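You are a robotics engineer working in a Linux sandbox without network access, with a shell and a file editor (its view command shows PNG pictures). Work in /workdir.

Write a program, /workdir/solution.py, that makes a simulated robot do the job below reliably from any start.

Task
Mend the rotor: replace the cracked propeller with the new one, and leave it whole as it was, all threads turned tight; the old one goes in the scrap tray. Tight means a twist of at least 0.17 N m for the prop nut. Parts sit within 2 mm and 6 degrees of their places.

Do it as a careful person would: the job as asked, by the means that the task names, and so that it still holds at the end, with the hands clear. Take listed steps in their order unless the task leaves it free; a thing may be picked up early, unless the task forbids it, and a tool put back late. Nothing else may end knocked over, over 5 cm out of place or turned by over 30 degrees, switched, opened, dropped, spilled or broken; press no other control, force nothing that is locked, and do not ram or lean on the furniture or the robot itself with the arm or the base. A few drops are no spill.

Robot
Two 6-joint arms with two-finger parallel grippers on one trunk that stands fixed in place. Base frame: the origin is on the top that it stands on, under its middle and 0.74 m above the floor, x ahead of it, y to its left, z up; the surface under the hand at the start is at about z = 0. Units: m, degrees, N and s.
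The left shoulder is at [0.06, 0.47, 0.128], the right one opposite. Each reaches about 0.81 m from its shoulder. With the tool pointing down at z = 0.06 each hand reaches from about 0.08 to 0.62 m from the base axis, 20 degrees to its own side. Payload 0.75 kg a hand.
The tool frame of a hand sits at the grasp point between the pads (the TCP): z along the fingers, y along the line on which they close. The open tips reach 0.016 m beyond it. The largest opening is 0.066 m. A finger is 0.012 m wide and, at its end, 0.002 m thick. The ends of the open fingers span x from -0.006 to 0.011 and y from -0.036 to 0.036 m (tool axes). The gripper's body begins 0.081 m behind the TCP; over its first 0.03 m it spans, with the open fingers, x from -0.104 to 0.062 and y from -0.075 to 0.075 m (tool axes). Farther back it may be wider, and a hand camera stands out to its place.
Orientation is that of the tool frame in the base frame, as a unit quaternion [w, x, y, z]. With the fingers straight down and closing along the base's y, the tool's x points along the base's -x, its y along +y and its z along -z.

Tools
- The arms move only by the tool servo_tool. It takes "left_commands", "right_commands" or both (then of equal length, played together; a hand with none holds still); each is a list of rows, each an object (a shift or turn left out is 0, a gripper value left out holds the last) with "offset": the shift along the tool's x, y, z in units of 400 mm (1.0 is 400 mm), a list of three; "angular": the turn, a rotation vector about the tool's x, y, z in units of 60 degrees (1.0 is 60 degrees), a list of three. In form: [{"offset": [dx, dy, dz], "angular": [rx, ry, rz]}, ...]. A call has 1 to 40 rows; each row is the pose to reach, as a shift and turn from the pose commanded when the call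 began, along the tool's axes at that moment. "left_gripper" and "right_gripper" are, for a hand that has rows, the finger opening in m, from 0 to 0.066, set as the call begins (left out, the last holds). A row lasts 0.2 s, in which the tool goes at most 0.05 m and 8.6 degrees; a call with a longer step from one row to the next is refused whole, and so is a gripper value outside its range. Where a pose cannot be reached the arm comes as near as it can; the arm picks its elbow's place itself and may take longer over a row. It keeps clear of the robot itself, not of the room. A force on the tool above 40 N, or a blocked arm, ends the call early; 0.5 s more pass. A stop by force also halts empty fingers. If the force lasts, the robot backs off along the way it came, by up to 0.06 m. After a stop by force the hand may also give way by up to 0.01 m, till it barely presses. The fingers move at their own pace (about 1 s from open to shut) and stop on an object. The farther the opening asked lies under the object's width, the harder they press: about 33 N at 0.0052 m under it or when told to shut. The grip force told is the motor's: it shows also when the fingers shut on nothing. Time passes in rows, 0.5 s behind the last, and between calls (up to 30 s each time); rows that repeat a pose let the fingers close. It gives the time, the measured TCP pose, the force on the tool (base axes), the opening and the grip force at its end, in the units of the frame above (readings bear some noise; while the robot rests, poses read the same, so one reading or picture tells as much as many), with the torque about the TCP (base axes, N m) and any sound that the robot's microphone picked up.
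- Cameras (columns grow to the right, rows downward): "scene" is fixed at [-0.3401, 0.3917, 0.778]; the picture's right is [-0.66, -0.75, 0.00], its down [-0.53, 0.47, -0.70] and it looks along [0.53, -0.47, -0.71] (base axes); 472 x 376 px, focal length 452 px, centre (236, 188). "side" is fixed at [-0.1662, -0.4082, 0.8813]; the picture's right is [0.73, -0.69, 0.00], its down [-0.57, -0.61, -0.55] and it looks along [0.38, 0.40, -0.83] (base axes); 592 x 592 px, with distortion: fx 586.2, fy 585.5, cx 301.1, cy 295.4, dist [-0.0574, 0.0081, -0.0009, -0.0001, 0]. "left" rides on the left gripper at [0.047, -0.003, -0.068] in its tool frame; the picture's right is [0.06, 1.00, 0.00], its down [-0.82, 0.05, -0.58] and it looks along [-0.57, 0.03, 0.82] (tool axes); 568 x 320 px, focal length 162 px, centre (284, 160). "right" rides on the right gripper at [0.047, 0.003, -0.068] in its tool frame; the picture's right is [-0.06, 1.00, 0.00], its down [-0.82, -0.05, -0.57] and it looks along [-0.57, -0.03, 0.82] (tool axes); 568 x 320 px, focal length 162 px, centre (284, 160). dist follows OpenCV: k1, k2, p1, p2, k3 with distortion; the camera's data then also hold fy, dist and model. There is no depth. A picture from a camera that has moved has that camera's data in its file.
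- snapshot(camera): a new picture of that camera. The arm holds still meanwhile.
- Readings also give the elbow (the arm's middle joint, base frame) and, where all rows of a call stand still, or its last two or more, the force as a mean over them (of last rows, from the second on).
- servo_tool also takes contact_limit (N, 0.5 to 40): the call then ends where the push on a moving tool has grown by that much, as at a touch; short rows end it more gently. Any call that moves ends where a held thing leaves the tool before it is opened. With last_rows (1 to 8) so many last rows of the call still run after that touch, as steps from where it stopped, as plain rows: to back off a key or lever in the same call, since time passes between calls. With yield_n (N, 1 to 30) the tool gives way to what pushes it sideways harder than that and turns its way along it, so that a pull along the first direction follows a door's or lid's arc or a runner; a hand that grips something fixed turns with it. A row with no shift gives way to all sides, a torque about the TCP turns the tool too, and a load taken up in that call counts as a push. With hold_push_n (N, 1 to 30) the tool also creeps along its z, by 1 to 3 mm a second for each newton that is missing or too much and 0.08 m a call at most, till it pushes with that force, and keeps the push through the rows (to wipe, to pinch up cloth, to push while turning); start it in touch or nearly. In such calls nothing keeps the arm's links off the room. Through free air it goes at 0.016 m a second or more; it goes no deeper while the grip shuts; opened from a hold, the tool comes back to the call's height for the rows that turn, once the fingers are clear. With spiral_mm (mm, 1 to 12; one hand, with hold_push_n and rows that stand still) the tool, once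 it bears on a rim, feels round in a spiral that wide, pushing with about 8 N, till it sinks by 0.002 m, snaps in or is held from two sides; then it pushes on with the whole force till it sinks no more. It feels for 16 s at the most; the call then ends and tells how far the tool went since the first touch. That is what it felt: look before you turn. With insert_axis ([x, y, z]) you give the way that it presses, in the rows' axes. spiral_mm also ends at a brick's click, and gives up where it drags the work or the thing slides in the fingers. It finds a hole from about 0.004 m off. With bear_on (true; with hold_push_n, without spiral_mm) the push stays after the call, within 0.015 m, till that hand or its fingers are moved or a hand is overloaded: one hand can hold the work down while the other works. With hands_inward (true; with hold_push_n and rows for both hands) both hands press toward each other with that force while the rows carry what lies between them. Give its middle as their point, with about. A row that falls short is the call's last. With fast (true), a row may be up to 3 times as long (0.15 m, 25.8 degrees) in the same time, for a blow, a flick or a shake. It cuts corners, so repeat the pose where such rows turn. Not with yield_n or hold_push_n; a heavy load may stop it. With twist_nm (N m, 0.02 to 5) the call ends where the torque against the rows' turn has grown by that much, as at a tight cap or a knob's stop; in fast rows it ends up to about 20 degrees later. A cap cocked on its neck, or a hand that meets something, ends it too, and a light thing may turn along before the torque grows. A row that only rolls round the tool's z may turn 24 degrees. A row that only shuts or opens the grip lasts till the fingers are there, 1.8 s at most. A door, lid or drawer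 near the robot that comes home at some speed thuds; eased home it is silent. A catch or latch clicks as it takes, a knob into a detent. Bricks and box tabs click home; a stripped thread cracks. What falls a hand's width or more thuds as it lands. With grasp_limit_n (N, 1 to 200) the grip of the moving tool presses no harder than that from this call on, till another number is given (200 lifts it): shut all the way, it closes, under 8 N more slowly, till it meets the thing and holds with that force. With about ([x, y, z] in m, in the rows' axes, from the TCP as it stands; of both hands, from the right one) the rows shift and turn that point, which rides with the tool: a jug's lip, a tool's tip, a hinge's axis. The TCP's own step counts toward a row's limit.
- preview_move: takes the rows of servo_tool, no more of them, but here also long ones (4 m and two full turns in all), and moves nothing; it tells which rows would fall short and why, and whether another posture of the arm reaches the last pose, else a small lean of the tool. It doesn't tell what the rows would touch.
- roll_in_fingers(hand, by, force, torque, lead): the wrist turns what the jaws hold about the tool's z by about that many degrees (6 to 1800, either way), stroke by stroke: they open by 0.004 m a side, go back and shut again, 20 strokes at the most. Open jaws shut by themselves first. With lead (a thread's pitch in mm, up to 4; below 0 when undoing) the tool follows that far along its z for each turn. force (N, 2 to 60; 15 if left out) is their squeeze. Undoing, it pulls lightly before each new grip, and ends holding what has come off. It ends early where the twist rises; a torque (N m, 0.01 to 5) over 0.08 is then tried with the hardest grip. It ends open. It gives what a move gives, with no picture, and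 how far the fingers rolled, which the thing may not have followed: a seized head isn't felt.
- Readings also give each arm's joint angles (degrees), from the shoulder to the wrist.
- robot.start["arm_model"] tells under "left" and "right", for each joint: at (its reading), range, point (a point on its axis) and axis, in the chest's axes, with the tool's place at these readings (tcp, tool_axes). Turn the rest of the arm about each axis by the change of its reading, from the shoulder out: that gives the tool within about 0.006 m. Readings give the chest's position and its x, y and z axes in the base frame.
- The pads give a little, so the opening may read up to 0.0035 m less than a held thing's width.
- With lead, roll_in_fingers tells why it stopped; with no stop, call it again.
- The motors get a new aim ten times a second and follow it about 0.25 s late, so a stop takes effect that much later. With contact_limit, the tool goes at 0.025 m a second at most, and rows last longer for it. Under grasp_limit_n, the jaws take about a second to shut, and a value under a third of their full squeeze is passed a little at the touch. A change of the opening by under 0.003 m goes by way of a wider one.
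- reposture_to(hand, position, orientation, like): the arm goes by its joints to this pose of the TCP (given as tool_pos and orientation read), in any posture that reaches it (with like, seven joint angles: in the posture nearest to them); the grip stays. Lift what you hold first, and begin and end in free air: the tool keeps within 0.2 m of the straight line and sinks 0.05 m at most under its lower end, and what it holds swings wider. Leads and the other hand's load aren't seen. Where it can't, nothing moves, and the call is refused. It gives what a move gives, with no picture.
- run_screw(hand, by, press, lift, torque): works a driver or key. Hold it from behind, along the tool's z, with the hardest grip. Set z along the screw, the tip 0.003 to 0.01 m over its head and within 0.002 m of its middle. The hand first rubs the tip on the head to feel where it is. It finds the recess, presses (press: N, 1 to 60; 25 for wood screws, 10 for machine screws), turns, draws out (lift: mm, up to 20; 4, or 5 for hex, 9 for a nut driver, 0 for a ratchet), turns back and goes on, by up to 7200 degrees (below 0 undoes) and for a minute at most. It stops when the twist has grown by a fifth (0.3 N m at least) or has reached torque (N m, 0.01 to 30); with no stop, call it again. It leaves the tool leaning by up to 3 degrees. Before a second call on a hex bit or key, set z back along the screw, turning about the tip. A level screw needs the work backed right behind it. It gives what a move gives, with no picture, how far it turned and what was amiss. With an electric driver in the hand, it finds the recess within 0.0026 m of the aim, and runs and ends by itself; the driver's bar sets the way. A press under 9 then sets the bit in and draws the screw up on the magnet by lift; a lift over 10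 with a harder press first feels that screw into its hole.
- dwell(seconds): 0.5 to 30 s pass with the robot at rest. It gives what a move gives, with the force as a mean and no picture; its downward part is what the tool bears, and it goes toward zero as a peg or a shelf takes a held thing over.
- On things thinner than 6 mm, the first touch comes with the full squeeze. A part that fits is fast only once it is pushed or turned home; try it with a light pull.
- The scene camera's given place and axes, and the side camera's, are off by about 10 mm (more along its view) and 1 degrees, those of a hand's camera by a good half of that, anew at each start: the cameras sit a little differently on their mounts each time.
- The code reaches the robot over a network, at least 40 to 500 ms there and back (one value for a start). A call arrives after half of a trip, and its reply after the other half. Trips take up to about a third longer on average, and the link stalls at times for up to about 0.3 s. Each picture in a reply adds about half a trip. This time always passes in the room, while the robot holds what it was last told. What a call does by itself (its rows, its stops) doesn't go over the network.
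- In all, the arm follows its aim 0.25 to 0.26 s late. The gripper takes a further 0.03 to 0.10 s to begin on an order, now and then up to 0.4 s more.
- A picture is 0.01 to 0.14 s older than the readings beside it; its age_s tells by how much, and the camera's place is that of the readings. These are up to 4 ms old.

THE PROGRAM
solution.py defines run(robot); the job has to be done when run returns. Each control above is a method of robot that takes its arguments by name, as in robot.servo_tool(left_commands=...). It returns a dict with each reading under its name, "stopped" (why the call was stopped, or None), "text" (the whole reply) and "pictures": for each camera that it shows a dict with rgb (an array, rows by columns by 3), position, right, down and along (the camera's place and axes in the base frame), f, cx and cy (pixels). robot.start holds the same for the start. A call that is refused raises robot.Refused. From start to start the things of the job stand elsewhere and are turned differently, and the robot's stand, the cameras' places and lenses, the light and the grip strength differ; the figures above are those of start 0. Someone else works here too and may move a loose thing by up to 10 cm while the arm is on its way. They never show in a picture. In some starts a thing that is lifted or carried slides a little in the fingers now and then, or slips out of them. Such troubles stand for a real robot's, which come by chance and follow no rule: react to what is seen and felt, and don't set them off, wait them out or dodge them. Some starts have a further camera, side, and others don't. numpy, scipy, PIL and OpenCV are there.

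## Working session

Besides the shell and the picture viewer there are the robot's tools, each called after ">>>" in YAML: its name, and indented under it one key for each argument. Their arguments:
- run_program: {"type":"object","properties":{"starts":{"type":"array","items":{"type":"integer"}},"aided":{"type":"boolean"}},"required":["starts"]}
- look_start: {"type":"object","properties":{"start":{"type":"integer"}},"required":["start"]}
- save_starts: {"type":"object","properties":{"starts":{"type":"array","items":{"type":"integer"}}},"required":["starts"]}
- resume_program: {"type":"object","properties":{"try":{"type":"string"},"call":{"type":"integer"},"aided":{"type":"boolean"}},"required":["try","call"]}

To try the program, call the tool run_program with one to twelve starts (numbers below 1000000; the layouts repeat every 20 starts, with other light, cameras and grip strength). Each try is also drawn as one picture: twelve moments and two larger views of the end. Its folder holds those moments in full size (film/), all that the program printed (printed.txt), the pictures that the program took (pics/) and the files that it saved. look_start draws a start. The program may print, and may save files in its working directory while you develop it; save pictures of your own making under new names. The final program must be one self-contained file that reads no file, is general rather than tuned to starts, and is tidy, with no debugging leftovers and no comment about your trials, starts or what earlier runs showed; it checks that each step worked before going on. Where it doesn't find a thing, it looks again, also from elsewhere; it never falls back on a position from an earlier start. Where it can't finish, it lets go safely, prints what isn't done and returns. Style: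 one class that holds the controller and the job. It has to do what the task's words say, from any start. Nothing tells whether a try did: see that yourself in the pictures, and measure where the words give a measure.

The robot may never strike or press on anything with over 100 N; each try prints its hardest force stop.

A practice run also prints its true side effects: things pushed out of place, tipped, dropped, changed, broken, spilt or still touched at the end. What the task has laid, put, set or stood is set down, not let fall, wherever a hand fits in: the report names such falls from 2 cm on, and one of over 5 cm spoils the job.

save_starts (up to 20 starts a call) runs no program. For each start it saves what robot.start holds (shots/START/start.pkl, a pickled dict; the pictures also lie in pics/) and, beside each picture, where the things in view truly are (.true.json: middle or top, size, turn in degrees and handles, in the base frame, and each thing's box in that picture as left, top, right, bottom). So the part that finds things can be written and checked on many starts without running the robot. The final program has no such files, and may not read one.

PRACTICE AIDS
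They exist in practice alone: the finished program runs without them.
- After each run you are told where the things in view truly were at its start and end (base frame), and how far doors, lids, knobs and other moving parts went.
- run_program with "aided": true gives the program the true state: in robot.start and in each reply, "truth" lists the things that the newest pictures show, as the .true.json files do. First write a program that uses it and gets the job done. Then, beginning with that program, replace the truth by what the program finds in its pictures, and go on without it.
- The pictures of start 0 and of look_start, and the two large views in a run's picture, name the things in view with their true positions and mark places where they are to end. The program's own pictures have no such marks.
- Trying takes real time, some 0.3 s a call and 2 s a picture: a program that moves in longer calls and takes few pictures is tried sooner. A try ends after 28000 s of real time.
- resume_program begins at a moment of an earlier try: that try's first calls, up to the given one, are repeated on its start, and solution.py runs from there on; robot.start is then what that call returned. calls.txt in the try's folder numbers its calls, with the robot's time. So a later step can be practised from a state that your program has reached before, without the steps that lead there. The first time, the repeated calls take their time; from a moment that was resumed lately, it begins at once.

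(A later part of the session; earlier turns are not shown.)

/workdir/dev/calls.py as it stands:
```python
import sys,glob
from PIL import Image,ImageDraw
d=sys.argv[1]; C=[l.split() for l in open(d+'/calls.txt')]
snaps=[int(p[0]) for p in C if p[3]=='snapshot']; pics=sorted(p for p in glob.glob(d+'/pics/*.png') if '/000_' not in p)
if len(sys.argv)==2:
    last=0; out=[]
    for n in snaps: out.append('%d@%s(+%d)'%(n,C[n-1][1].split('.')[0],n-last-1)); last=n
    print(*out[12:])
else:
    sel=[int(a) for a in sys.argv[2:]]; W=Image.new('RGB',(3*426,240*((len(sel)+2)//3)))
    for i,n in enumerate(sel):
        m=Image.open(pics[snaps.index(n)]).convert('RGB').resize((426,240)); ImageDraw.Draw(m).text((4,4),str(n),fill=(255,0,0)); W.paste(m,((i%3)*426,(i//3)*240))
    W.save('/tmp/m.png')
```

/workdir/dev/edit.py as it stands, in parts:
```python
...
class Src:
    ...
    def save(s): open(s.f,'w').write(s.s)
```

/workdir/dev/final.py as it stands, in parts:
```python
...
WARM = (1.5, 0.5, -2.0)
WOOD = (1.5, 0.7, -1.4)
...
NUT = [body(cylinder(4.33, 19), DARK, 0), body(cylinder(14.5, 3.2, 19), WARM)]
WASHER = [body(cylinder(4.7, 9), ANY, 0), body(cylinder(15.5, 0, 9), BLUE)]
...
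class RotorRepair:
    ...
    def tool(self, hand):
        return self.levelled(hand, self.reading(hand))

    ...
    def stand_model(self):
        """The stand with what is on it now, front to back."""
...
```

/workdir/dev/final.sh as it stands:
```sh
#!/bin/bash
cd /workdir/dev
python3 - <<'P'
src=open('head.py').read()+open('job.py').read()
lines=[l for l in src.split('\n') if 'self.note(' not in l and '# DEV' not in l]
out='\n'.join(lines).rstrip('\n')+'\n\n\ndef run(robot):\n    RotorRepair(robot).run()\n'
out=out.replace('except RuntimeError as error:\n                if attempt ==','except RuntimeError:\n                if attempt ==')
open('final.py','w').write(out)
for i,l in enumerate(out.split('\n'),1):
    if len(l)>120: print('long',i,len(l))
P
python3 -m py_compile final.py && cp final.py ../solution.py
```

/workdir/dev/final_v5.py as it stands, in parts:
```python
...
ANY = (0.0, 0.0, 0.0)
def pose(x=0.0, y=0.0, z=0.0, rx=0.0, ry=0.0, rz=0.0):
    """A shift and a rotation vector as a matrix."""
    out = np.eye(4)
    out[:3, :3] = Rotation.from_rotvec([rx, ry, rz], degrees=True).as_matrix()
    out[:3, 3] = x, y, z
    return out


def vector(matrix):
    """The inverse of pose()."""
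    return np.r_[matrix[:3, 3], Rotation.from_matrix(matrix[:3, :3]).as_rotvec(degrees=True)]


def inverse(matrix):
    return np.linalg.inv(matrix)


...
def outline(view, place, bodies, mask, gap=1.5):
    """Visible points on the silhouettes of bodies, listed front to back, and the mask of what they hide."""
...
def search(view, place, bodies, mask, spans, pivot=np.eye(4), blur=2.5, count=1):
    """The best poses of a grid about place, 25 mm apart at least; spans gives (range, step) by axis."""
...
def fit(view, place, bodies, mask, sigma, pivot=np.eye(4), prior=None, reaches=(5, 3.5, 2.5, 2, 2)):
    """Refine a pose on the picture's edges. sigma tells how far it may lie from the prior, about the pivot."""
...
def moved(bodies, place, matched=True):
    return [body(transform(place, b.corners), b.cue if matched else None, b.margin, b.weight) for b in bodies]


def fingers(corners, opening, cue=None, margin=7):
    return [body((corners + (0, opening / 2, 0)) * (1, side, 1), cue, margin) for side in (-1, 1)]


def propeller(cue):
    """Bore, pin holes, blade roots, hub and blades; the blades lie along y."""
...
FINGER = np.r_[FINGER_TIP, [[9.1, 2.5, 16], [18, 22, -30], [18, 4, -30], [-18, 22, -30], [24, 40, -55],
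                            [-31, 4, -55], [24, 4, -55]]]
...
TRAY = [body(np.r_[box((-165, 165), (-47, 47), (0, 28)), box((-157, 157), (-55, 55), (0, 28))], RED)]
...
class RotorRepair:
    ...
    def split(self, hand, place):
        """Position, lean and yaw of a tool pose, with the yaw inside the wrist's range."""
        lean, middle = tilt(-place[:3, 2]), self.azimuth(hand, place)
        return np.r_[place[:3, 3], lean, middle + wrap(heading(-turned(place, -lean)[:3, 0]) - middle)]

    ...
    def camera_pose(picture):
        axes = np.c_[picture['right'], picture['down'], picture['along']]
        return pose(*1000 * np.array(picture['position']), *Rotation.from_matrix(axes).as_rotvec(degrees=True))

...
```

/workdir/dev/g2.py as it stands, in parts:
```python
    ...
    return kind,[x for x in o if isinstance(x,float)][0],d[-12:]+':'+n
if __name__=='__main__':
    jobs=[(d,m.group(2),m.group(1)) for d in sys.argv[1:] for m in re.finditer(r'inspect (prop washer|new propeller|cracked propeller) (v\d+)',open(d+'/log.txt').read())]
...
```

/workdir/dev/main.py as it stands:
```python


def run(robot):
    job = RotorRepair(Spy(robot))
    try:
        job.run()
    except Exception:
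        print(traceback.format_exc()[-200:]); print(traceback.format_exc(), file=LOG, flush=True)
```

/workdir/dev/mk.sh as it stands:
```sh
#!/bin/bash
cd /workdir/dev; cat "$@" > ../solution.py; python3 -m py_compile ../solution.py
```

View /tmp/m977.png

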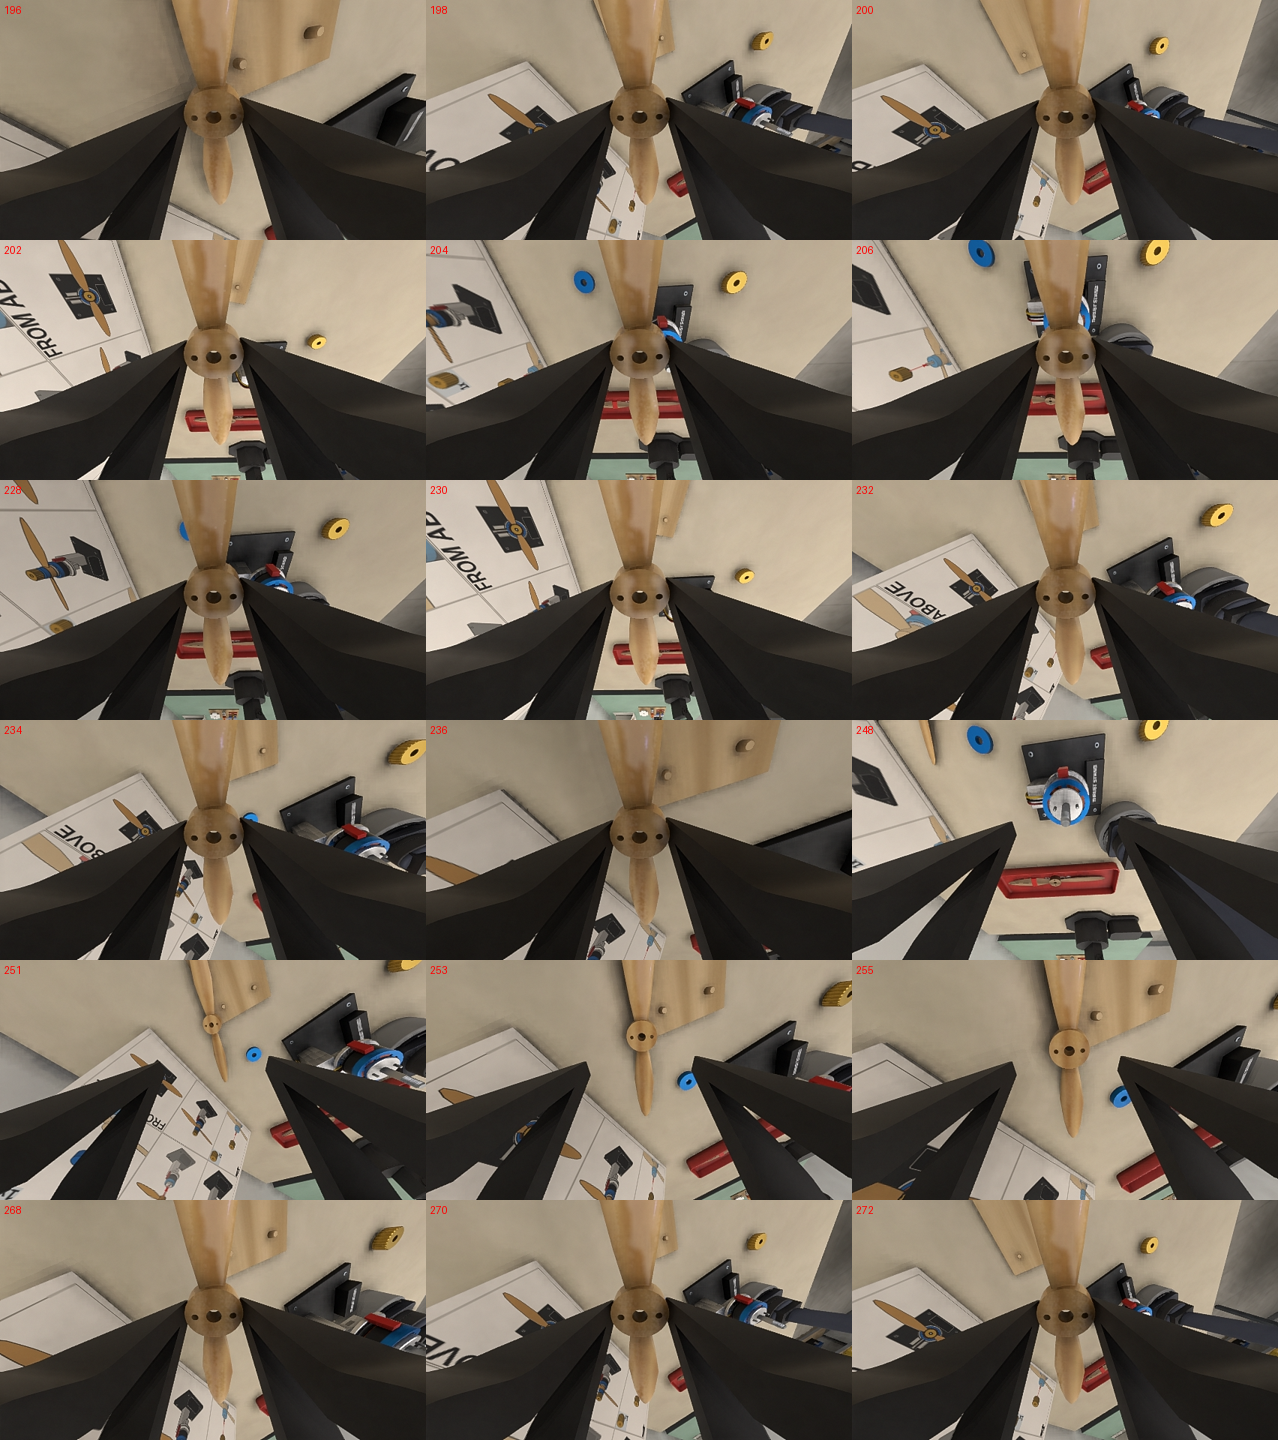

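View /tmp/m937.png

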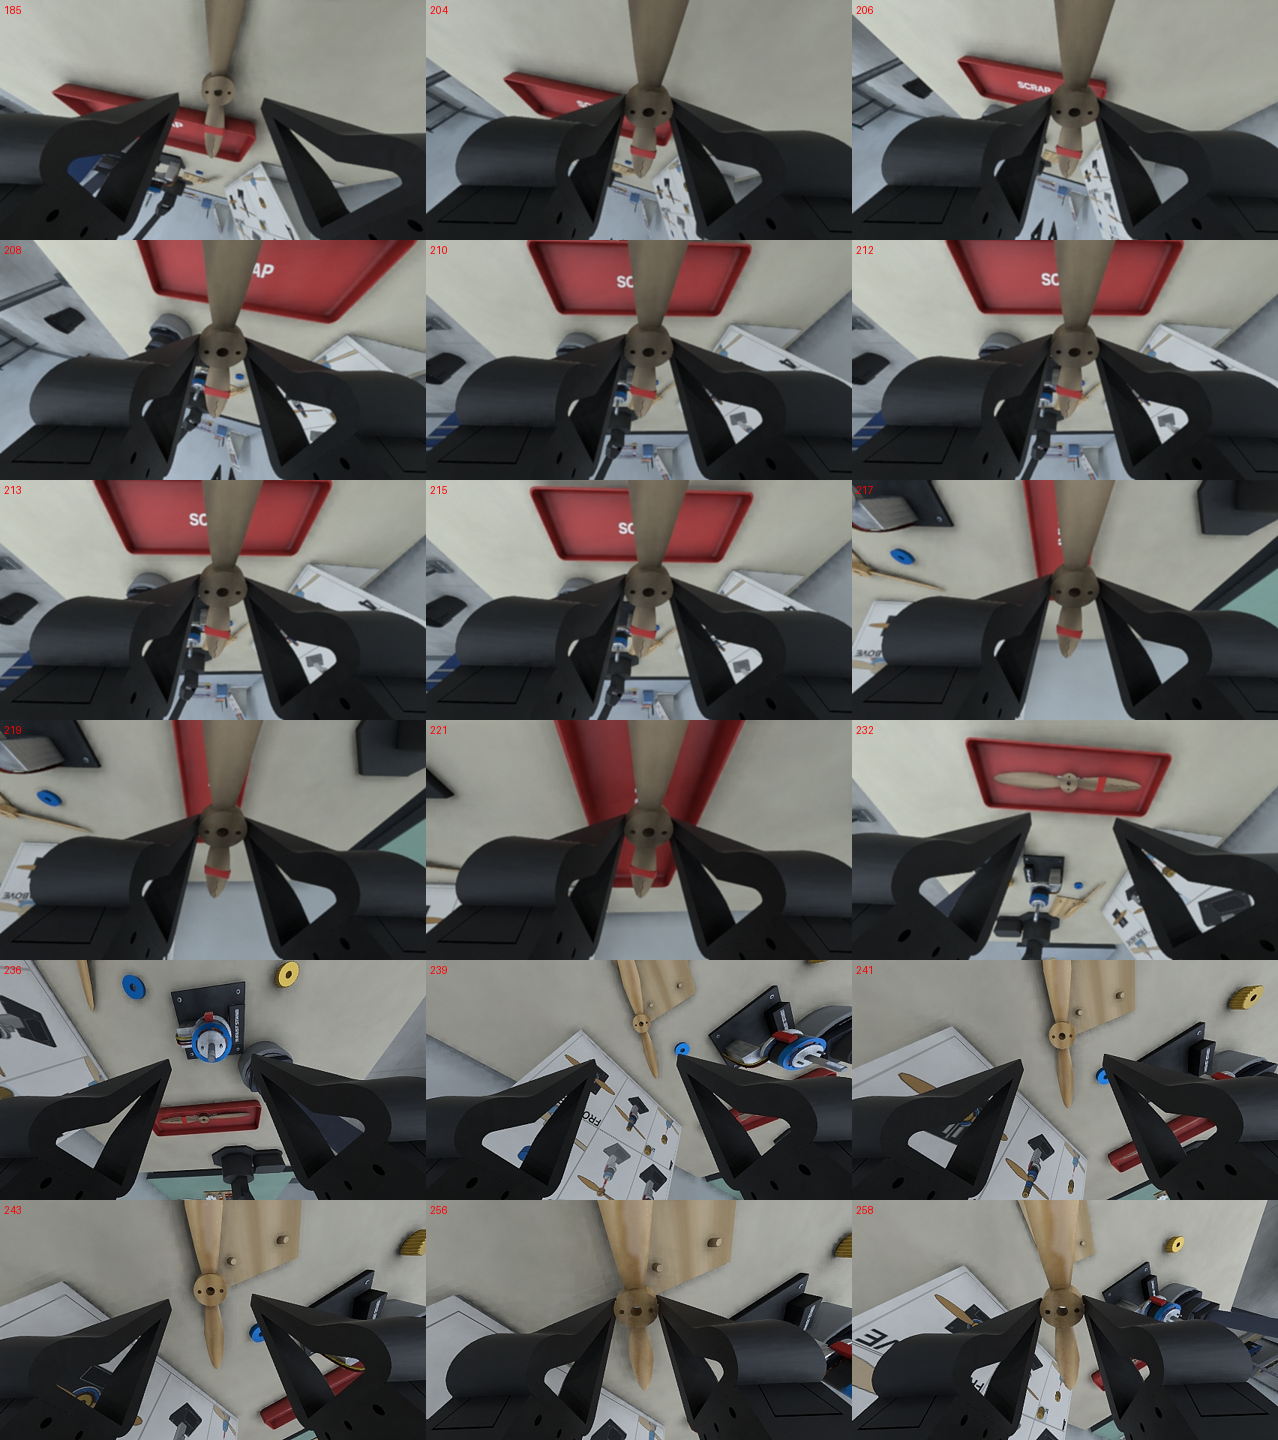

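View /tmp/m1013.png

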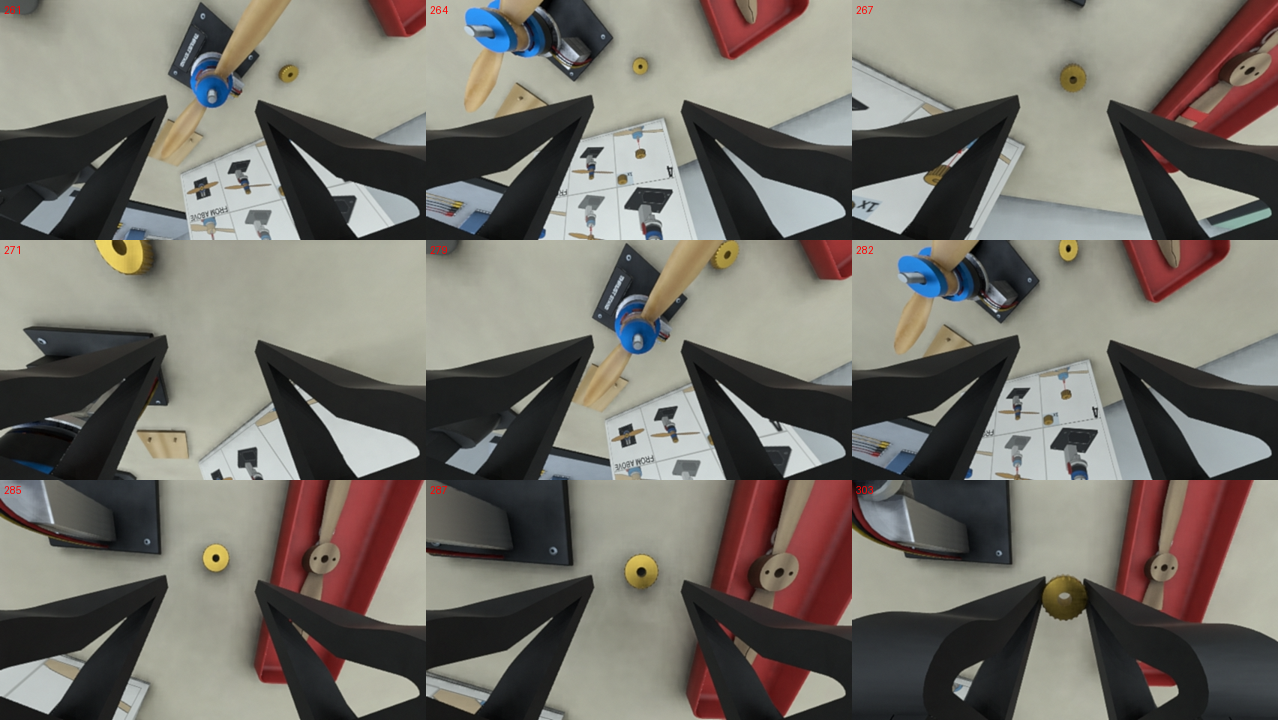

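```bash
cd /workdir && python3 dev/calls.py runs/059_start937 143 149 152 158 160 171 177 180 183; cp /tmp/m.png /tmp/a.png; python3 dev/calls.py runs/063_start1001 203 205 216 219 221 233; cp /tmp/m.png /tmp/b.png; python3 dev/calls.py runs/064_start1016 223 226 228 244 247 250; cp /tmp/m.png /tmp/c.png; python3 -c "
from PIL import Image
b,c=Image.open('/tmp/b.png'),Image.open('/tmp/c.png'); W=Image.new('RGB',(b.width,b.height+c.height)); W.paste(b,(0,0)); W.paste(c,(0,b.height)); W.save('/tmp/bc.png')"; sed -n 158,181p runs/059_start937/calls.txt | tr '\n' ';'
```

```text
158 243.4 s snapshot;159 245.7 s servo_tool;160 245.9 s snapshot;161 246.9 s servo_tool;162 247.8 s servo_tool;163 252.4 s servo_tool;164 254.4 s servo_tool;165 255.3 s servo_tool;166 256.2 s servo_tool;167 257.1 s servo_tool;168 257.9 s servo_tool;169 259.6 s servo_tool;170 262.9 s servo_tool;171 263.1 s snapshot;172 264.9 s servo_tool;173 265.8 s servo_tool;174 266.7 s servo_tool;175 269.8 s servo_tool;176 270.7 s servo_tool;177 270.9 s snapshot;178 272.7 s servo_tool;179 274.6 s servo_tool;180 274.7 s snapshot;181 277.7 s servo_tool;
```

View /tmp/a.png

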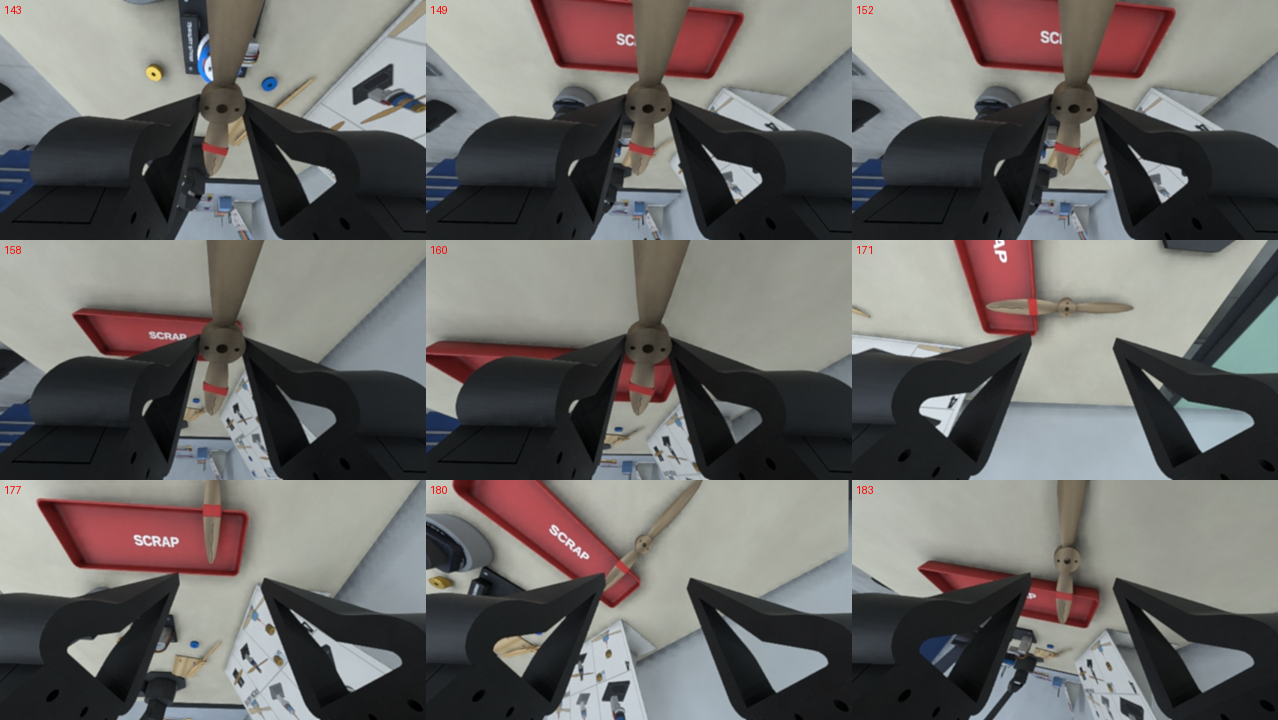

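View /tmp/bc.png

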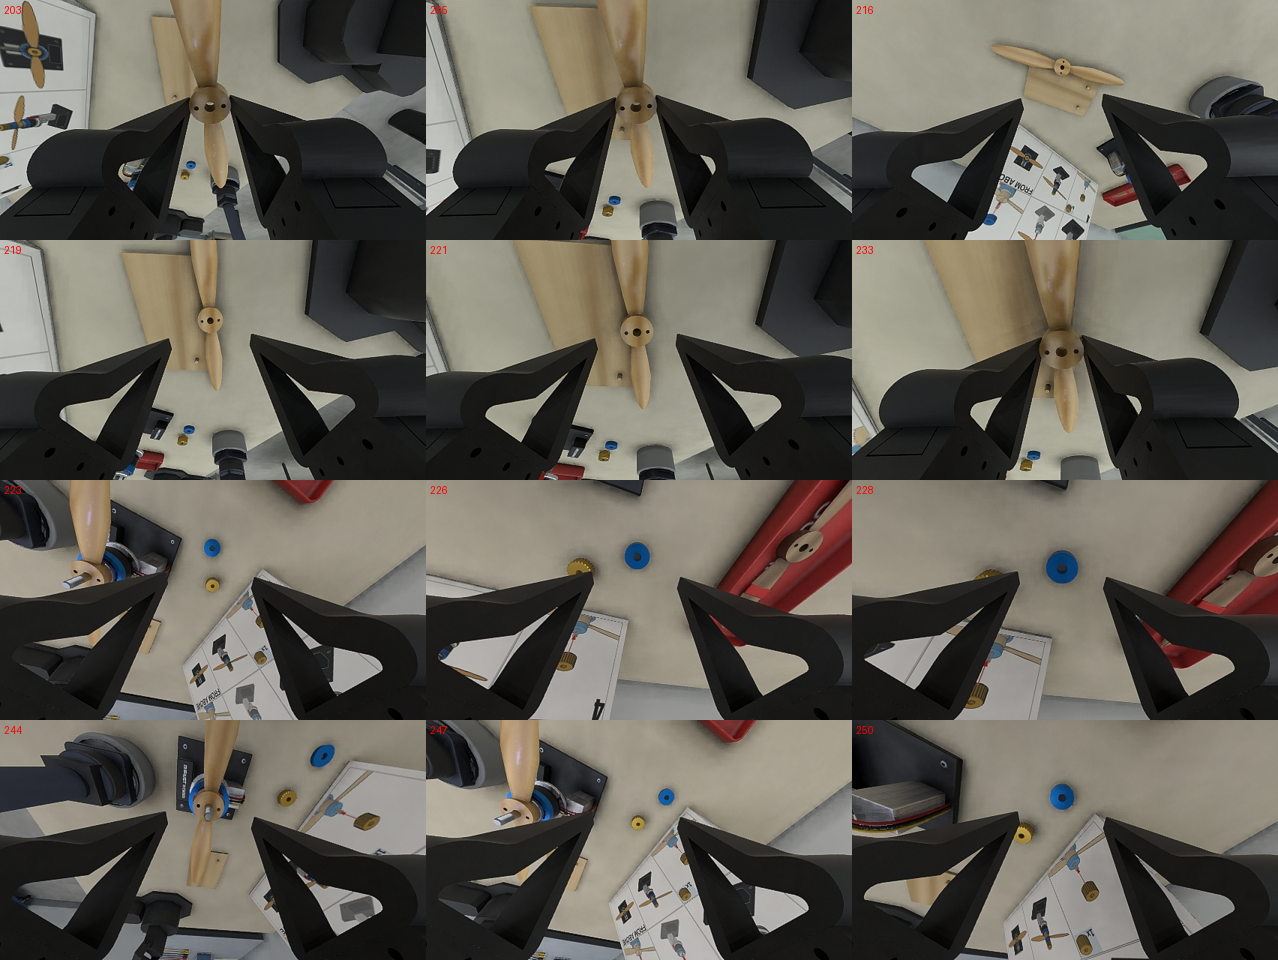

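```bash
cd /workdir/dev && ./mk.sh head.py job.py dbg.py main.py && grep -n "def measure_tray" -A12 job.py && grep -n "def spot_tray" -A8 job.py; grep -h "tray" ../runs/05[0-5]*/log.txt | head -20 | cut -c1-200
```

```text
346:    def measure_tray(self, view):
347-        """Note the place of the tray, and in it that of the old propeller; tell whether the picture shows it."""
348-        result = self.spot_tray(view, pose(*self.tray[:2, 3]), 130)
349-        self.note('tray', view.name, vector(result.place), result.score)
350-        if result.score > SURE:
351-            self.tray = pose(*result.place[:3, 3], rz=heading(result.place[:3, 0]))
352-        self.old.spot = inverse(self.stand[view.hand]) @ self.tray @ pose(z=4, rz=90)
353-        return result.score > SURE
354-
355-    def in_tray(self, hand):
356-        """Look whether the old propeller lies inside the tray."""
357-        for _ in range(2):
358-            self.use(hand)
283:    def spot_tray(view, near, span):
284-        spans = dict(x=(span, 8), y=(span, 8), rz=(12, 6))
285-        starts = [search(view, near @ pose(rz=yaw), TRAY, view.mask, spans, blur=5)[0] for yaw in range(0, 180, 30)]
286-        return max((fit(view, s, TRAY, view.mask, (30, 30, 6, 3, 3, 10), reaches=(8, 6, 4, 3, 2)) for s in starts),
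287-                   key=lambda r: r.score)
288-
289-    def spot_part(self, item, view, near, span):
290-        pivot, results = pose(z=item.height), []
291-        twins = [body(cylinder(40, 0, 30) + other.place[:3, 3]) for other in (self.old, self.new)
[17 20s] discover scrap tray v006 [351.16 296.78 -11.05  -1.04  -3.05   0.23] 0.78
[180 245s] tray v029 [354.17 308.36  -0.53  -0.06   0.22   0.54] 0.94
[207 274s] tray v036 [357.15 305.25  -1.05   0.22   1.99   0.56] 0.80
[207 274s] in tray v036 [354.93 305.36   3.87  -0.54   0.74  89.91] 0.93 [ 137.78   -1.39   11.11 -142.2     1.83   11.71] true(356,308,11 y-1 t0)
[17 23s] discover scrap tray v006 [237.56 257.06  -5.58   4.39   2.69   1.16] 0.97
[167 259s] tray v027 [253.57 264.85  -0.77   0.36   0.11   2.22] 0.98
[194 294s] tray v034 [253.11 261.01  -1.24   1.02  -0.36   1.74] 0.68
[194 294s] in tray v034 [252.4  264.13   5.23  -1.9    1.38  90.43] 0.95 [ 139.32    0.24   13.76 -140.6     6.53   12.17] true(254,262,11 y-2 t0)
[17 23s] discover scrap tray v006 [374.52 224.6  -11.49   5.6   -5.18  -2.19] 0.96
[204 331s] tray v032 [359.08 211.05  -6.02   0.92   1.07  -5.29] 0.88
[232 366s] tray v039 [354.01 205.12  -2.88  -0.56  -3.17  -4.51] 0.80
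[232 366s] in tray v039 [359.78 198.86   3.11  -1.39   1.44  94.43] 0.90 [ 144.53   16.17   12.25 -132.07  -27.33   12.72] true(357,202,11 y9 t0)
[17 25s] discover scrap tray v006 [162.12 156.79  -6.74   3.63  -0.22   1.52] 0.97
[214 365s] tray v032 [158.77 160.49  -1.1    0.52   2.19   0.42] 0.85
[241 403s] tray v039 [157.36 157.76  -1.71   0.76   1.33   0.82] 0.80
[241 403s] in tray v039 [159.33 158.43   3.19  -1.07   0.99  90.81] 0.95 [ 141.98    0.77   11.49 -138.02    0.81   11.3 ] true(159,160,11 y-1 t0)
```

>>> run_program:
  starts: [937,977]
  aided: true

```text
start 937: the program ran to its end; ended at 591 s after 397 calls; force stops 0; side effects: none; picture: runs/065_start937/film.png
truly, at the start (base frame, m): new propeller middle [0.243, -0.265, 0.011], turned 62.0 degrees; prop washer middle [0.1, -0.09, 0.13], turned -90.0 degrees; prop nut middle [0.1, -0.09, 0.144], turned -90.0 degrees; cracked propeller middle [0.1, -0.09, 0.119], turned -90.0 degrees; scrap tray top [0.155, 0.16, 0.004], turned -90.0 degrees; leaflet middle [0.451, -0.138, 0.133], turned -94.0 degrees; peg board middle [0.173, -0.322, 0.008], turned -103.0 degrees
truly, at the end (base frame, m): new propeller middle [0.1, -0.09, 0.119], turned 90.0 degrees; prop washer middle [0.1, -0.09, 0.13], turned -14.0 degrees; prop nut middle [0.1, -0.09, 0.144], turned 101.0 degrees; cracked propeller middle [0.157, 0.16, 0.011], turned -1.0 degrees; scrap tray top [0.155, 0.16, 0.004], turned -90.0 degrees; peg board middle [0.173, -0.322, 0.008], turned -103.0 degrees; leaflet middle [0.451, -0.138, 0.133], turned -94.0 degrees; scrap tray middle [0.155, 0.16, 0.014], turned -90.0 degrees

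start 977: the program ran to its end; ended at 533 s after 369 calls; force stops 0; side effects: none; picture: runs/065_start977/film.png
truly, at the start (base frame, m): new propeller middle [0.243, -0.265, 0.011], turned 62.0 degrees; prop washer middle [0.1, -0.09, 0.13], turned -90.0 degrees; prop nut middle [0.1, -0.09, 0.144], turned -90.0 degrees; cracked propeller middle [0.1, -0.09, 0.119], turned -90.0 degrees; scrap tray top [0.155, 0.16, 0.004], turned -90.0 degrees; leaflet middle [0.451, -0.138, 0.133], turned -94.0 degrees; peg board middle [0.173, -0.322, 0.008], turned -103.0 degrees
truly, at the end (base frame, m): new propeller middle [0.1, -0.09, 0.119], turned 90.0 degrees; prop washer middle [0.1, -0.09, 0.13], turned -89.0 degrees; prop nut middle [0.1, -0.09, 0.144], turned 164.0 degrees; cracked propeller middle [0.156, 0.159, 0.011], turned 1.0 degrees; scrap tray top [0.155, 0.16, 0.004], turned -90.0 degrees; peg board middle [0.173, -0.322, 0.008], turned -103.0 degrees; leaflet middle [0.451, -0.138, 0.133], turned -94.0 degrees; scrap tray middle [0.155, 0.16, 0.014], turned -90.0 degrees
```

```bash
cd /workdir && grep -n "tray" runs/065_start937/log.txt | cut -c1-200; cat > /tmp/tr1.py <<'E'
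import sys,pickle,json,glob,numpy as np,cv2
sys.path.insert(0,'/workdir/dev')
from final_v5 import *
from PIL import Image
np.set_printoptions(precision=2,suppress=True,linewidth=200)
def load(f,held):
    p=pickle.load(open(f+'.pkl','rb')); img=np.array(Image.open(f+'.png'))
    v=SimpleNamespace(image=img.astype(np.float32),focal=p['focal'],centre=p['centre'],tool=p['tool'],camera=p['camera'],clear=np.zeros(img.shape[:2],np.uint8),hand=p['hand'],p=p)
    v.hiding=fingers(FINGER,p['opening'])+(moved(propeller(ANY),p['parts']['cracked propeller']['grip'],False) if p['parts']['cracked propeller']['state']=='held' else [])
    v.mask=outline(v,v.tool,v.hiding,v.clear).mask
    return v
def cands(v,near,span):
    spans=dict(x=(span,8),y=(span,8),rz=(12,6))
    out=[]
    for yaw in range(0,180,30):
        s=search(v,near@pose(rz=yaw),TRAY,v.mask,spans,blur=5)[0]
        r=fit(v,s,TRAY,v.mask,(30,30,6,3,3,10),reaches=(8,6,4,3,2))
        r.n=len(outline(v,r.place,TRAY,v.mask).points); out.append(r)
    return out
def pic(d,call):
    C=[l.split() for l in open(d+'/calls.txt')]; snaps=[int(p[0]) for p in C if p[3]=='snapshot']
    return sorted(p for p in glob.glob(d+'/pics/*.png') if '/000_' not in p)[snaps.index(call)]
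if __name__=='__main__':
    d='/workdir/runs/065_start937'; name=[l.split()[3] for l in open(d+'/log.txt') if '] tray v' in l][0]
    v=load(d+'/'+name,True)
    cam=lambda f: RotorRepair.camera_pose(json.load(open(f[:-4]+'.json')))
    ref=cam(pic(d,v.p['calls'])); f=pic('/workdir/runs/059_start937',152); new=cam(f)
    mount=inverse(v.tool)@v.camera
    for r in cands(v,pose(159,161),130): print('rerun',vector(r.place),round(r.score,2),r.n)
    v.camera=new@inverse(ref)@v.camera; v.tool=v.camera@inverse(mount); v.image=np.array(Image.open(f).convert('RGB')).astype(np.float32)
    pickle.dump(v,open('/tmp/v937.pkl','wb'))
    for dx in (0,3,-3):
        print(dx)
        for r in cands(v,pose(159+dx,161-dx),130): print('  orig',vector(r.place),round(r.score,2),r.n)
E
python3 /tmp/tr1.py
```

```text
7:[17 22s] discover scrap tray v006 [164.02 155.29 -10.03   5.12  -0.68   2.13] 1.00
87:[167 257s] tray v026 [157.97 160.52  -3.76   1.62   2.53   0.57] 0.91
97:[185 282s] tray v031 [151.68 156.93  -3.85   0.26  -3.7    1.85] 0.79
98:[185 282s] in tray v031 [158.63 159.72   2.69  -1.87   1.11  90.99] 0.92 [ 146.97    0.73   14.19 -132.99    4.83   11.89] true(157,160,11 y-1 t0)
rerun [157.91 160.49  -3.84   1.66   2.51   0.58] 0.91 286
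rerun [150.29 173.81  -0.71 -14.48  -3.82  13.17] 0.31 243
rerun [ 93.18 260.39  -0.49   0.1   -0.34  71.8 ] 0.29 11
rerun [260.02 274.22  -0.16   1.6   -0.24  92.05] 0.89 9
rerun [ 60.31 130.78   9.18   1.08   1.21  97.85] 0.12 153
rerun [149.61 147.92  -4.91  -1.79   0.42 162.29] 0.08 223
0
  orig [159.63 160.87  -3.52  -0.44   3.42   0.22] 0.88 291
  orig [150.66 172.99  -0.74 -14.34  -3.92  12.92] 0.29 243
  orig [ 86.74 255.84   0.     0.     0.    72.  ] 0.0 18
  orig [259.07 275.54  -0.15   0.65  -0.04  91.91] 0.91 11
  orig [ 58.46 128.93   2.22  -0.2    0.58  92.11] 0.06 162
  orig [151.88 148.69  -4.39   0.36  -0.53 161.89] 0.1 222
3
  orig [155.59 160.67  -3.84   0.54   0.66   1.49] 0.99 285
  orig [172.27 137.71  -3.92  11.63   9.74  11.4 ] 0.25 351
  orig [263.37  93.51   0.61  -0.79   1.01  90.68] 0.58 111
  orig [262.12 156.22   0.06   0.22  -0.2   91.66] 0.64 87
  orig [229.73 268.69   0.     0.     0.   108.  ] 0.0 12
  orig [137.46 149.43  -3.9  -14.2  -21.36 167.24] 0.22 230
-3
  orig [159.59 160.87  -3.53  -0.21   3.38   0.23] 0.89 291
  orig [153.67 169.83  -0.42 -14.82  -2.2   12.97] 0.29 245
  orig [263.29  95.64   0.59  -0.79   1.01  90.65] 0.58 110
  orig [ 38. 266.   0.   0.   0.  96.] 0.0 0
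  orig [257.48 275.42   0.75   0.09  -0.66  92.32] 0.9 11
  orig [150.61 151.05  -2.79  -0.71  -0.   162.43] 0.1 224
```

```bash
cd /workdir && sed -n '/^def outline/,/^def contrast/p;/^def fit/,/^def moved/p' dev/head.py | grep -n "found\|count\|matched\|return" ; awk '{print $3,$4}' runs/065_start937/log.txt | sort | uniq -c | sort -rn | head -40; grep -m2 " grip " runs/065_start937/log.txt | cut -c1-200; grep -m3 " find \| part " runs/065_start937/log.txt | cut -c1-200; grep -n "self.note" dev/job.py | cut -c1-190
```

```text
6:    found = [(np.zeros((0, 3)), np.zeros((0, 2)), np.zeros((0, 3)), np.zeros(0), np.zeros(0))]
13:        hull = cv2.convexHull(pixels.astype(np.float32), returnPoints=False)[:, 0]
26:            count = keep.sum()
27:            found.append(((item.corners[a] * (1 - t) + item.corners[b] * t)[keep],
29:                          np.tile(item.cue, (count, 1)), np.full(count, item.weight), np.full(count, index)))
34:    points, normals, cues, weights, owners = map(np.concatenate, zip(*found))
35:    return SimpleNamespace(points=points, normals=normals, cues=cues, weights=weights, owners=owners, mask=mask)
47:            return SimpleNamespace(place=place, score=0.0, shares=np.zeros(len(bodies)))
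62:    matched = clarity * (np.abs(error) < 0.9)
63:    shares = [matched[edge.owners == k].sum() / max(8, (edge.owners == k).sum()) for k in range(len(bodies))]
64:    return SimpleNamespace(place=current @ inverse(pivot), score=matched.mean(), shares=np.array(shares))
67:def moved(bodies, place, matched=True):
     38 settle right
     20 seized prop
     16 turned [
     13 grip prop
     12 stand right
      9 grip cracked
      8 approach prop
      6 grip new
      5 inspect prop
      4 settle left
      4 part prop
      3 touched 0
      3 stand left
      3 rest right
      3 pushed [
      3 over [
      2 spot prop
      2 rest left
      2 relieved [-0.98
      2 pressed prop
      2 part new
      2 lifted prop
      2 cal right
      2 cal left
      2 approach new
      2 approach cracked
      2 ===== fit_part
      1 twists [0.25
      1 tray v031
      1 tray v026
      1 survey right
      1 stopped in
      1 spot new
      1 spot [120.
      1 spot [-120.
      1 short 5.73
      1 short 4.77
      1 short 3.86
      1 seized new
      1 seized cracked
[86 158s] grip prop nut v014 [ 0.31  0.09 -0.99 -1.35 -1.08 -0.06] 0.92 [1.   0.88] depth 13.6 true(-21,-148,169 y107 t2)
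[88 160s] grip prop nut v015 [-0.15 -0.29  0.67  0.3   0.17  0.15] 0.90 [1.   0.85] depth 14.2 true(-21,-149,57 y107 t1)
[194 297s] part new propeller v034 [ 241.15 -263.69    5.54   -0.93   14.45  -30.68] 0.92 [1.   1.   1.   0.   0.   0.85 0.95 0.9 ] true(243,-265,11 y62 t15)
[196 298s] part new propeller v035 [ 240.81 -263.2     5.2    -0.64   15.34  -30.45] 0.95 [1.   1.   1.   0.   0.   0.88 0.96 0.95] true(243,-265,11 y62 t15)
[241 351s] part prop washer v046 [ 215.97 -157.8    -0.05    0.      0.04    0.03] 1.00 [1. 1.] true(217,-162,5 y-117 t0)
85:            if item.state == 'held' and self.state[hand + '_gripper_force'] < 10: self.note('TEXT SLACK', item.name, self.opening(hand), self.state[hand + '_gripper_force'])
145:                self.note('  settle', hand, *self.trace)
153:        self.note('  UNSETTLED', hand, *self.trace, *self.ft(hand))
199:            self.note('rest', self.busy, self.miss(self.busy, self.aim(self.busy)))
232:            self.note('cal', hand, shift, result.score)
255:            self.note('discover', name, view.name, vector(result.place), result.score)
313:            self.note('stand', hand, view.name, vector(result.place @ pivot), result.score, result.shares)
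335:            self.note('inspect', item.name, view.name, found, result.score, result.shares, self.true(item))
349:        self.note('tray', view.name, vector(result.place), result.score)
365:                self.note('in tray', view.name, vector(result.place), result.score, tips.ravel(), self.true(self.old))
379:        self.note('part', item.name, view.name, vector(result.place), result.score, result.shares, self.true(item))
399:        self.note('grip', item.name, view.name, vector(inverse(expected) @ result.place), result.score, result.shares, 'depth %.1f' % (item.height - transform(inverse(result.place) @ vie
430:                self.note('spot', spot[:2, 3], clutter.flat[index], len(leaflet))
442:            self.note('spot', item.name, view.name, vector(result.place), result.score, self.true(item))
451:            self.note('sweep', item.name, view.name, vector(result.place), result.score, self.true(item))
489:                self.note('  approach', item.name, margin, _, self.split(hand, tool))
529:            self.note('  light', item.name, self.miss(hand, target), *self.ft(hand))
541:        self.note('  touched 0', self.miss(hand, target), *self.ft(hand))
545:                self.note('  relieved', self.miss(hand, target), *self.ft(hand))
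558:        self.note('  seized', item.name, self.miss(hand, target), *self.ft(hand))
576:        self.note('lifted', item.name, self.on_stand(hand, item), *self.ft(hand), self.true(item))
615:        self.note('pressed', item.name, vector(self.carried(hand, item)), *self.ft(hand))
660:        self.note('  short', sag, self.on_stand(hand, item), self.true(item))
664:        self.note('  over', self.on_stand(hand, item), self.true(item))
672:        self.note('  pushed', self.on_stand(hand, item), *self.ft(hand), self.true(item), self.look(hand).name)
675:            self.note('  SPIRAL', self.on_stand(hand, item), *self.ft(hand), self.true(item), self.look(hand).name)
679:                self.note('  WIGGLED', self.on_stand(hand, item), *self.ft(hand), self.true(item), self.look(hand).name)
700:        self.note('  twists', np.array(twists[2:]), self.true(self.nut))
716:        self.note('survey', self.fitter, self.level['left'], self.level['right'])
731:            self.note('  turned', self.on_stand(hand, nut), *self.ft(hand), self.true(nut))
789:            self.note('  turned', self.on_stand(hand, nut), *self.ft(hand), self.true(nut))
818:            self.note('=====', step.__name__, item.name)
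824:                self.note('MISHAP', error, vector(self.tool(self.busy)), self.true(item))
854:            self.note('GAVE UP', traceback.format_exc())
```

```bash
cd /workdir/dev && cp head.py head_v5.py && cp job.py job_v8.py && python3 - <<'E'
s=open('head.py').read()
def rep(a,b):
    global s
    assert s.count(a)==1,a
    s=s.replace(a,b)
rep('''    found = [(np.zeros((0, 3)), np.zeros((0, 2)), np.zeros((0, 3)), np.zeros(0), np.zeros(0))]
''','''    found, whole = [(np.zeros((0, 3)), np.zeros((0, 2)), np.zeros((0, 3)), np.zeros(0), np.zeros(0))], 0
''')
rep('''            count = keep.sum()
''','''            count, whole = keep.sum(), whole + len(keep)
''')
rep('''    return SimpleNamespace(points=points, normals=normals, cues=cues, weights=weights, owners=owners, mask=mask)
''','''    return SimpleNamespace(points=points, normals=normals, cues=cues, weights=weights, owners=owners, mask=mask,
                           whole=whole)
''')
open('head.py','w').write(s)
E
./final.sh >/dev/null; cp final.py final_t.py; cat > /tmp/fr.py <<'E'
import sys,pickle,glob,re,collections,numpy as np,cv2
sys.path.insert(0,'/workdir/dev')
from final_t import *
np.set_printoptions(precision=2,suppress=True,linewidth=200)
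B={'prop nut':NUT,'prop washer':WASHER,'cracked propeller':propeller(WARM),'new propeller':propeller(WOOD),'scrap tray':TRAY}
H={'prop nut':(19,134),'prop washer':(9,125),'cracked propeller':(13,112),'new propeller':(13,112)}
S=collections.defaultdict(list)
clear=np.zeros((320,568),np.uint8)
for d in sorted(glob.glob('/workdir/runs/*/log.txt')):
    d=d[:-7]
    if int(d.split('/')[-2][:3])<24: continue
    for l in open(d+'log.txt'):
        m=re.match(r'\[\d+ \d+s\] (discover|stand|inspect|tray|in tray|part|grip|spot|sweep) ?([a-z ]*?) ?(v\d+) \[([^\]]*)\] ([\d.]+)',l)
        if not m: continue
        kind,name,vn,vec,score=m.groups(); vec=np.array(vec.split(),float); score=float(score)
        try: p=pickle.load(open(d+vn+'.pkl','rb'))
        except FileNotFoundError: continue
        if score<0.55: continue
        v=SimpleNamespace(focal=p['focal'],centre=p['centre'],tool=p['tool'],camera=p['camera'])
        hid=fingers(FINGER,p['opening'])
        if kind=='tray':
            name='scrap tray'
            o=p['parts']['cracked propeller']
            if o['state']=='held': hid=hid+moved(B['cracked propeller'],o['grip'],False); kind='tray held'
        if kind=='in tray': name='cracked propeller'
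        mask=outline(v,v.tool,hid,clear).mask
        place=pose(*vec)
        if kind=='stand' or name=='stand':
            J=RotorRepair.__new__(RotorRepair)
            for a,n in (('nut','prop nut'),('washer','prop washer'),('old','cracked propeller'),('new','new propeller')):
                setattr(J,a,SimpleNamespace(state=p['parts'][n]['state'],seat=H[n][1],height=H[n][0],bodies=B[n]))
            bodies=J.stand_model(); name='stand'
            if kind=='stand': place=place@pose(z=-140)
        elif kind=='grip': bodies=B[name]; place=v.tool@p['parts'][name]['grip']@place
        elif kind=='inspect': bodies=B[name][1:]; place=p['stand'][p['hand']]@place
        else: bodies=B[name]
        e=outline(v,place,bodies,mask)
        S[kind,name].append((len(e.points)/max(e.whole,1),len(e.points),score,d.split('/')[-2],vn))
for k,v in sorted(S.items()):
    a=np.array([x[:2] for x in v]); print(k,len(v),'frac',np.percentile(a[:,0],[0,1,5,50]),'n',np.percentile(a[:,1],[0,5,50]),[(round(x[0],2),x[2],x[3],x[4]) for x in sorted(v)[:2] if x[0]<0.4])
E
python3 /tmp/fr.py
```

```text
('discover', 'new propeller') 76 frac [0.65 0.65 0.75 0.89] n [167. 173. 207.] []
('discover', 'scrap tray') 76 frac [0.6  0.64 0.68 0.87] n [134.  153.5 232.5] []
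('discover', 'stand') 82 frac [0.46 0.47 0.47 0.51] n [122. 129. 157.] []
('grip', 'cracked propeller') 541 frac [0.22 0.22 0.24 0.58] n [151. 159. 218.] [(0.22, 0.95, '027_start417', 'v032'), (0.22, 0.94, '027_start417', 'v031')]
('grip', 'new propeller') 460 frac [0.23 0.23 0.24 0.54] n [140. 149. 224.] [(0.23, 0.7, '048_start766', 'v041'), (0.23, 0.85, '028_start517', 'v050')]
('grip', 'prop nut') 389 frac [0.58 0.59 0.6  0.62] n [78. 85. 95.] []
('grip', 'prop washer') 473 frac [0.68 0.68 0.69 0.7 ] n [ 89.  96. 107.] []
('in tray', 'cracked propeller') 65 frac [0.88 0.88 0.89 0.89] n [282. 287. 297.] []
('inspect', 'cracked propeller') 83 frac [0.28 0.3  0.32 0.42] n [242.  269.5 333. ] [(0.28, 0.86, '065_start977', 'v020'), (0.3, 0.88, '047_start737', 'v020')]
('inspect', 'new propeller') 85 frac [0.33 0.33 0.34 0.4 ] n [269.  289.6 335. ] [(0.33, 0.86, '028_start504', 'v054'), (0.33, 0.87, '031_start604', 'v054')]
('inspect', 'prop nut') 272 frac [1. 1. 1. 1.] n [ 85.  91. 100.] []
('inspect', 'prop washer') 166 frac [1. 1. 1. 1.] n [79. 84. 95.] []
('part', 'new propeller') 169 frac [0.25 0.25 0.26 0.38] n [210.  217.4 306. ] [(0.25, 0.91, '047_start753', 'v034'), (0.25, 0.84, '045_start724', 'v016')]
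('part', 'prop nut') 155 frac [1. 1. 1. 1.] n [ 74.   82.7 106. ] []
('part', 'prop washer') 155 frac [1. 1. 1. 1.] n [ 81.  89. 104.] []
('spot', 'new propeller') 85 frac [0.57 0.59 0.62 0.72] n [237.  240.2 266. ] []
('spot', 'prop nut') 87 frac [0.55 0.73 1.   1.  ] n [48. 50. 57.] []
('spot', 'prop washer') 80 frac [0.54 0.9  1.   1.  ] n [48. 53. 59.] []
('stand', 'stand') 1307 frac [0.26 0.32 0.37 0.43] n [217.  273.3 523. ] [(0.26, 0.86, '028_start504', 'v054'), (0.27, 0.84, '027_start404', 'v044')]
('sweep', 'prop washer') 1 frac [1. 1. 1. 1.] n [41. 41. 41.] []
('tray', 'scrap tray') 65 frac [0.83 0.83 0.84 0.94] n [354.  370.8 419. ] []
('tray held', 'scrap tray') 65 frac [0.36 0.37 0.4  0.78] n [216. 236. 339.] [(0.36, 0.94, '047_start712', 'v025'), (0.38, 0.99, '048_start752', 'v025')]
```

```bash
cd /workdir/dev && python3 - <<'E'
s=open('head.py').read()
def rep(a,b):
    global s
    assert s.count(a)==1,a
    s=s.replace(a,b)
rep('''    return SimpleNamespace(place=current @ inverse(pivot), score=matched.mean(), shares=np.array(shares))
''','''    # A short piece of an otherwise hidden outline matches any edge, so it must not score high.
    score = matched.sum() / max(len(matched), min(0.45 * edge.whole, 130))
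    return SimpleNamespace(place=current @ inverse(pivot), score=score, shares=np.array(shares))
''')
open('head.py','w').write(s)
E
./final.sh; cp final.py final_v6.py; diff final_v5.py final_v6.py; sed -i 's/final_v5/final_v6/' /tmp/tr1.py; python3 /tmp/tr1.py | awk '{print $1,$2,$3,$4,$(NF-1),$NF}' | tail -21; grep -h -B4 "MISHAP.*come over" ../runs/0[3-6]*/log.txt | cut -c1-420 | head -30
```

```text
118c118
<     found = [(np.zeros((0, 3)), np.zeros((0, 2)), np.zeros((0, 3)), np.zeros(0), np.zeros(0))]
---
>     found, whole = [(np.zeros((0, 3)), np.zeros((0, 2)), np.zeros((0, 3)), np.zeros(0), np.zeros(0))], 0
138c138
<             count = keep.sum()
---
>             count, whole = keep.sum(), whole + len(keep)
147c147,148
<     return SimpleNamespace(points=points, normals=normals, cues=cues, weights=weights, owners=owners, mask=mask)
---
>     return SimpleNamespace(points=points, normals=normals, cues=cues, weights=weights, owners=owners, mask=mask,
>                            whole=whole)
221c222,224
<     return SimpleNamespace(place=current @ inverse(pivot), score=matched.mean(), shares=np.array(shares))
---
>     # A short piece of an otherwise hidden outline matches any edge, so it must not score high.
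>     score = matched.sum() / max(len(matched), min(0.45 * edge.whole, 130))
>     return SimpleNamespace(place=current @ inverse(pivot), score=score, shares=np.array(shares))
0    0 0
orig [159.63 160.87 -3.52 0.88 291
orig [150.66 172.99 -0.74 0.29 243
orig [ 86.74 255.84 0.0 18
orig [259.07 275.54 -0.15 0.08 11
orig [ 58.46 128.93 0.06 162
orig [151.88 148.69 -4.39 0.1 222
3    3 3
orig [155.59 160.67 -3.84 0.99 285
orig [172.27 137.71 -3.92 0.25 351
orig [263.37 93.51 0.61 0.49 111
orig [262.12 156.22 0.06 0.43 87
orig [229.73 268.69 0. 0.0 12
orig [137.46 149.43 -3.9 0.22 230
-3    -3 -3
orig [159.59 160.87 -3.53 0.89 291
orig [153.67 169.83 -0.42 0.29 245
orig [263.29 95.64 0.59 0.49 110
orig [ 38. 266. 0.0 0
orig [257.48 275.42 0.75 0.07 11
orig [150.61 151.05 -2.79 0.1 224
```

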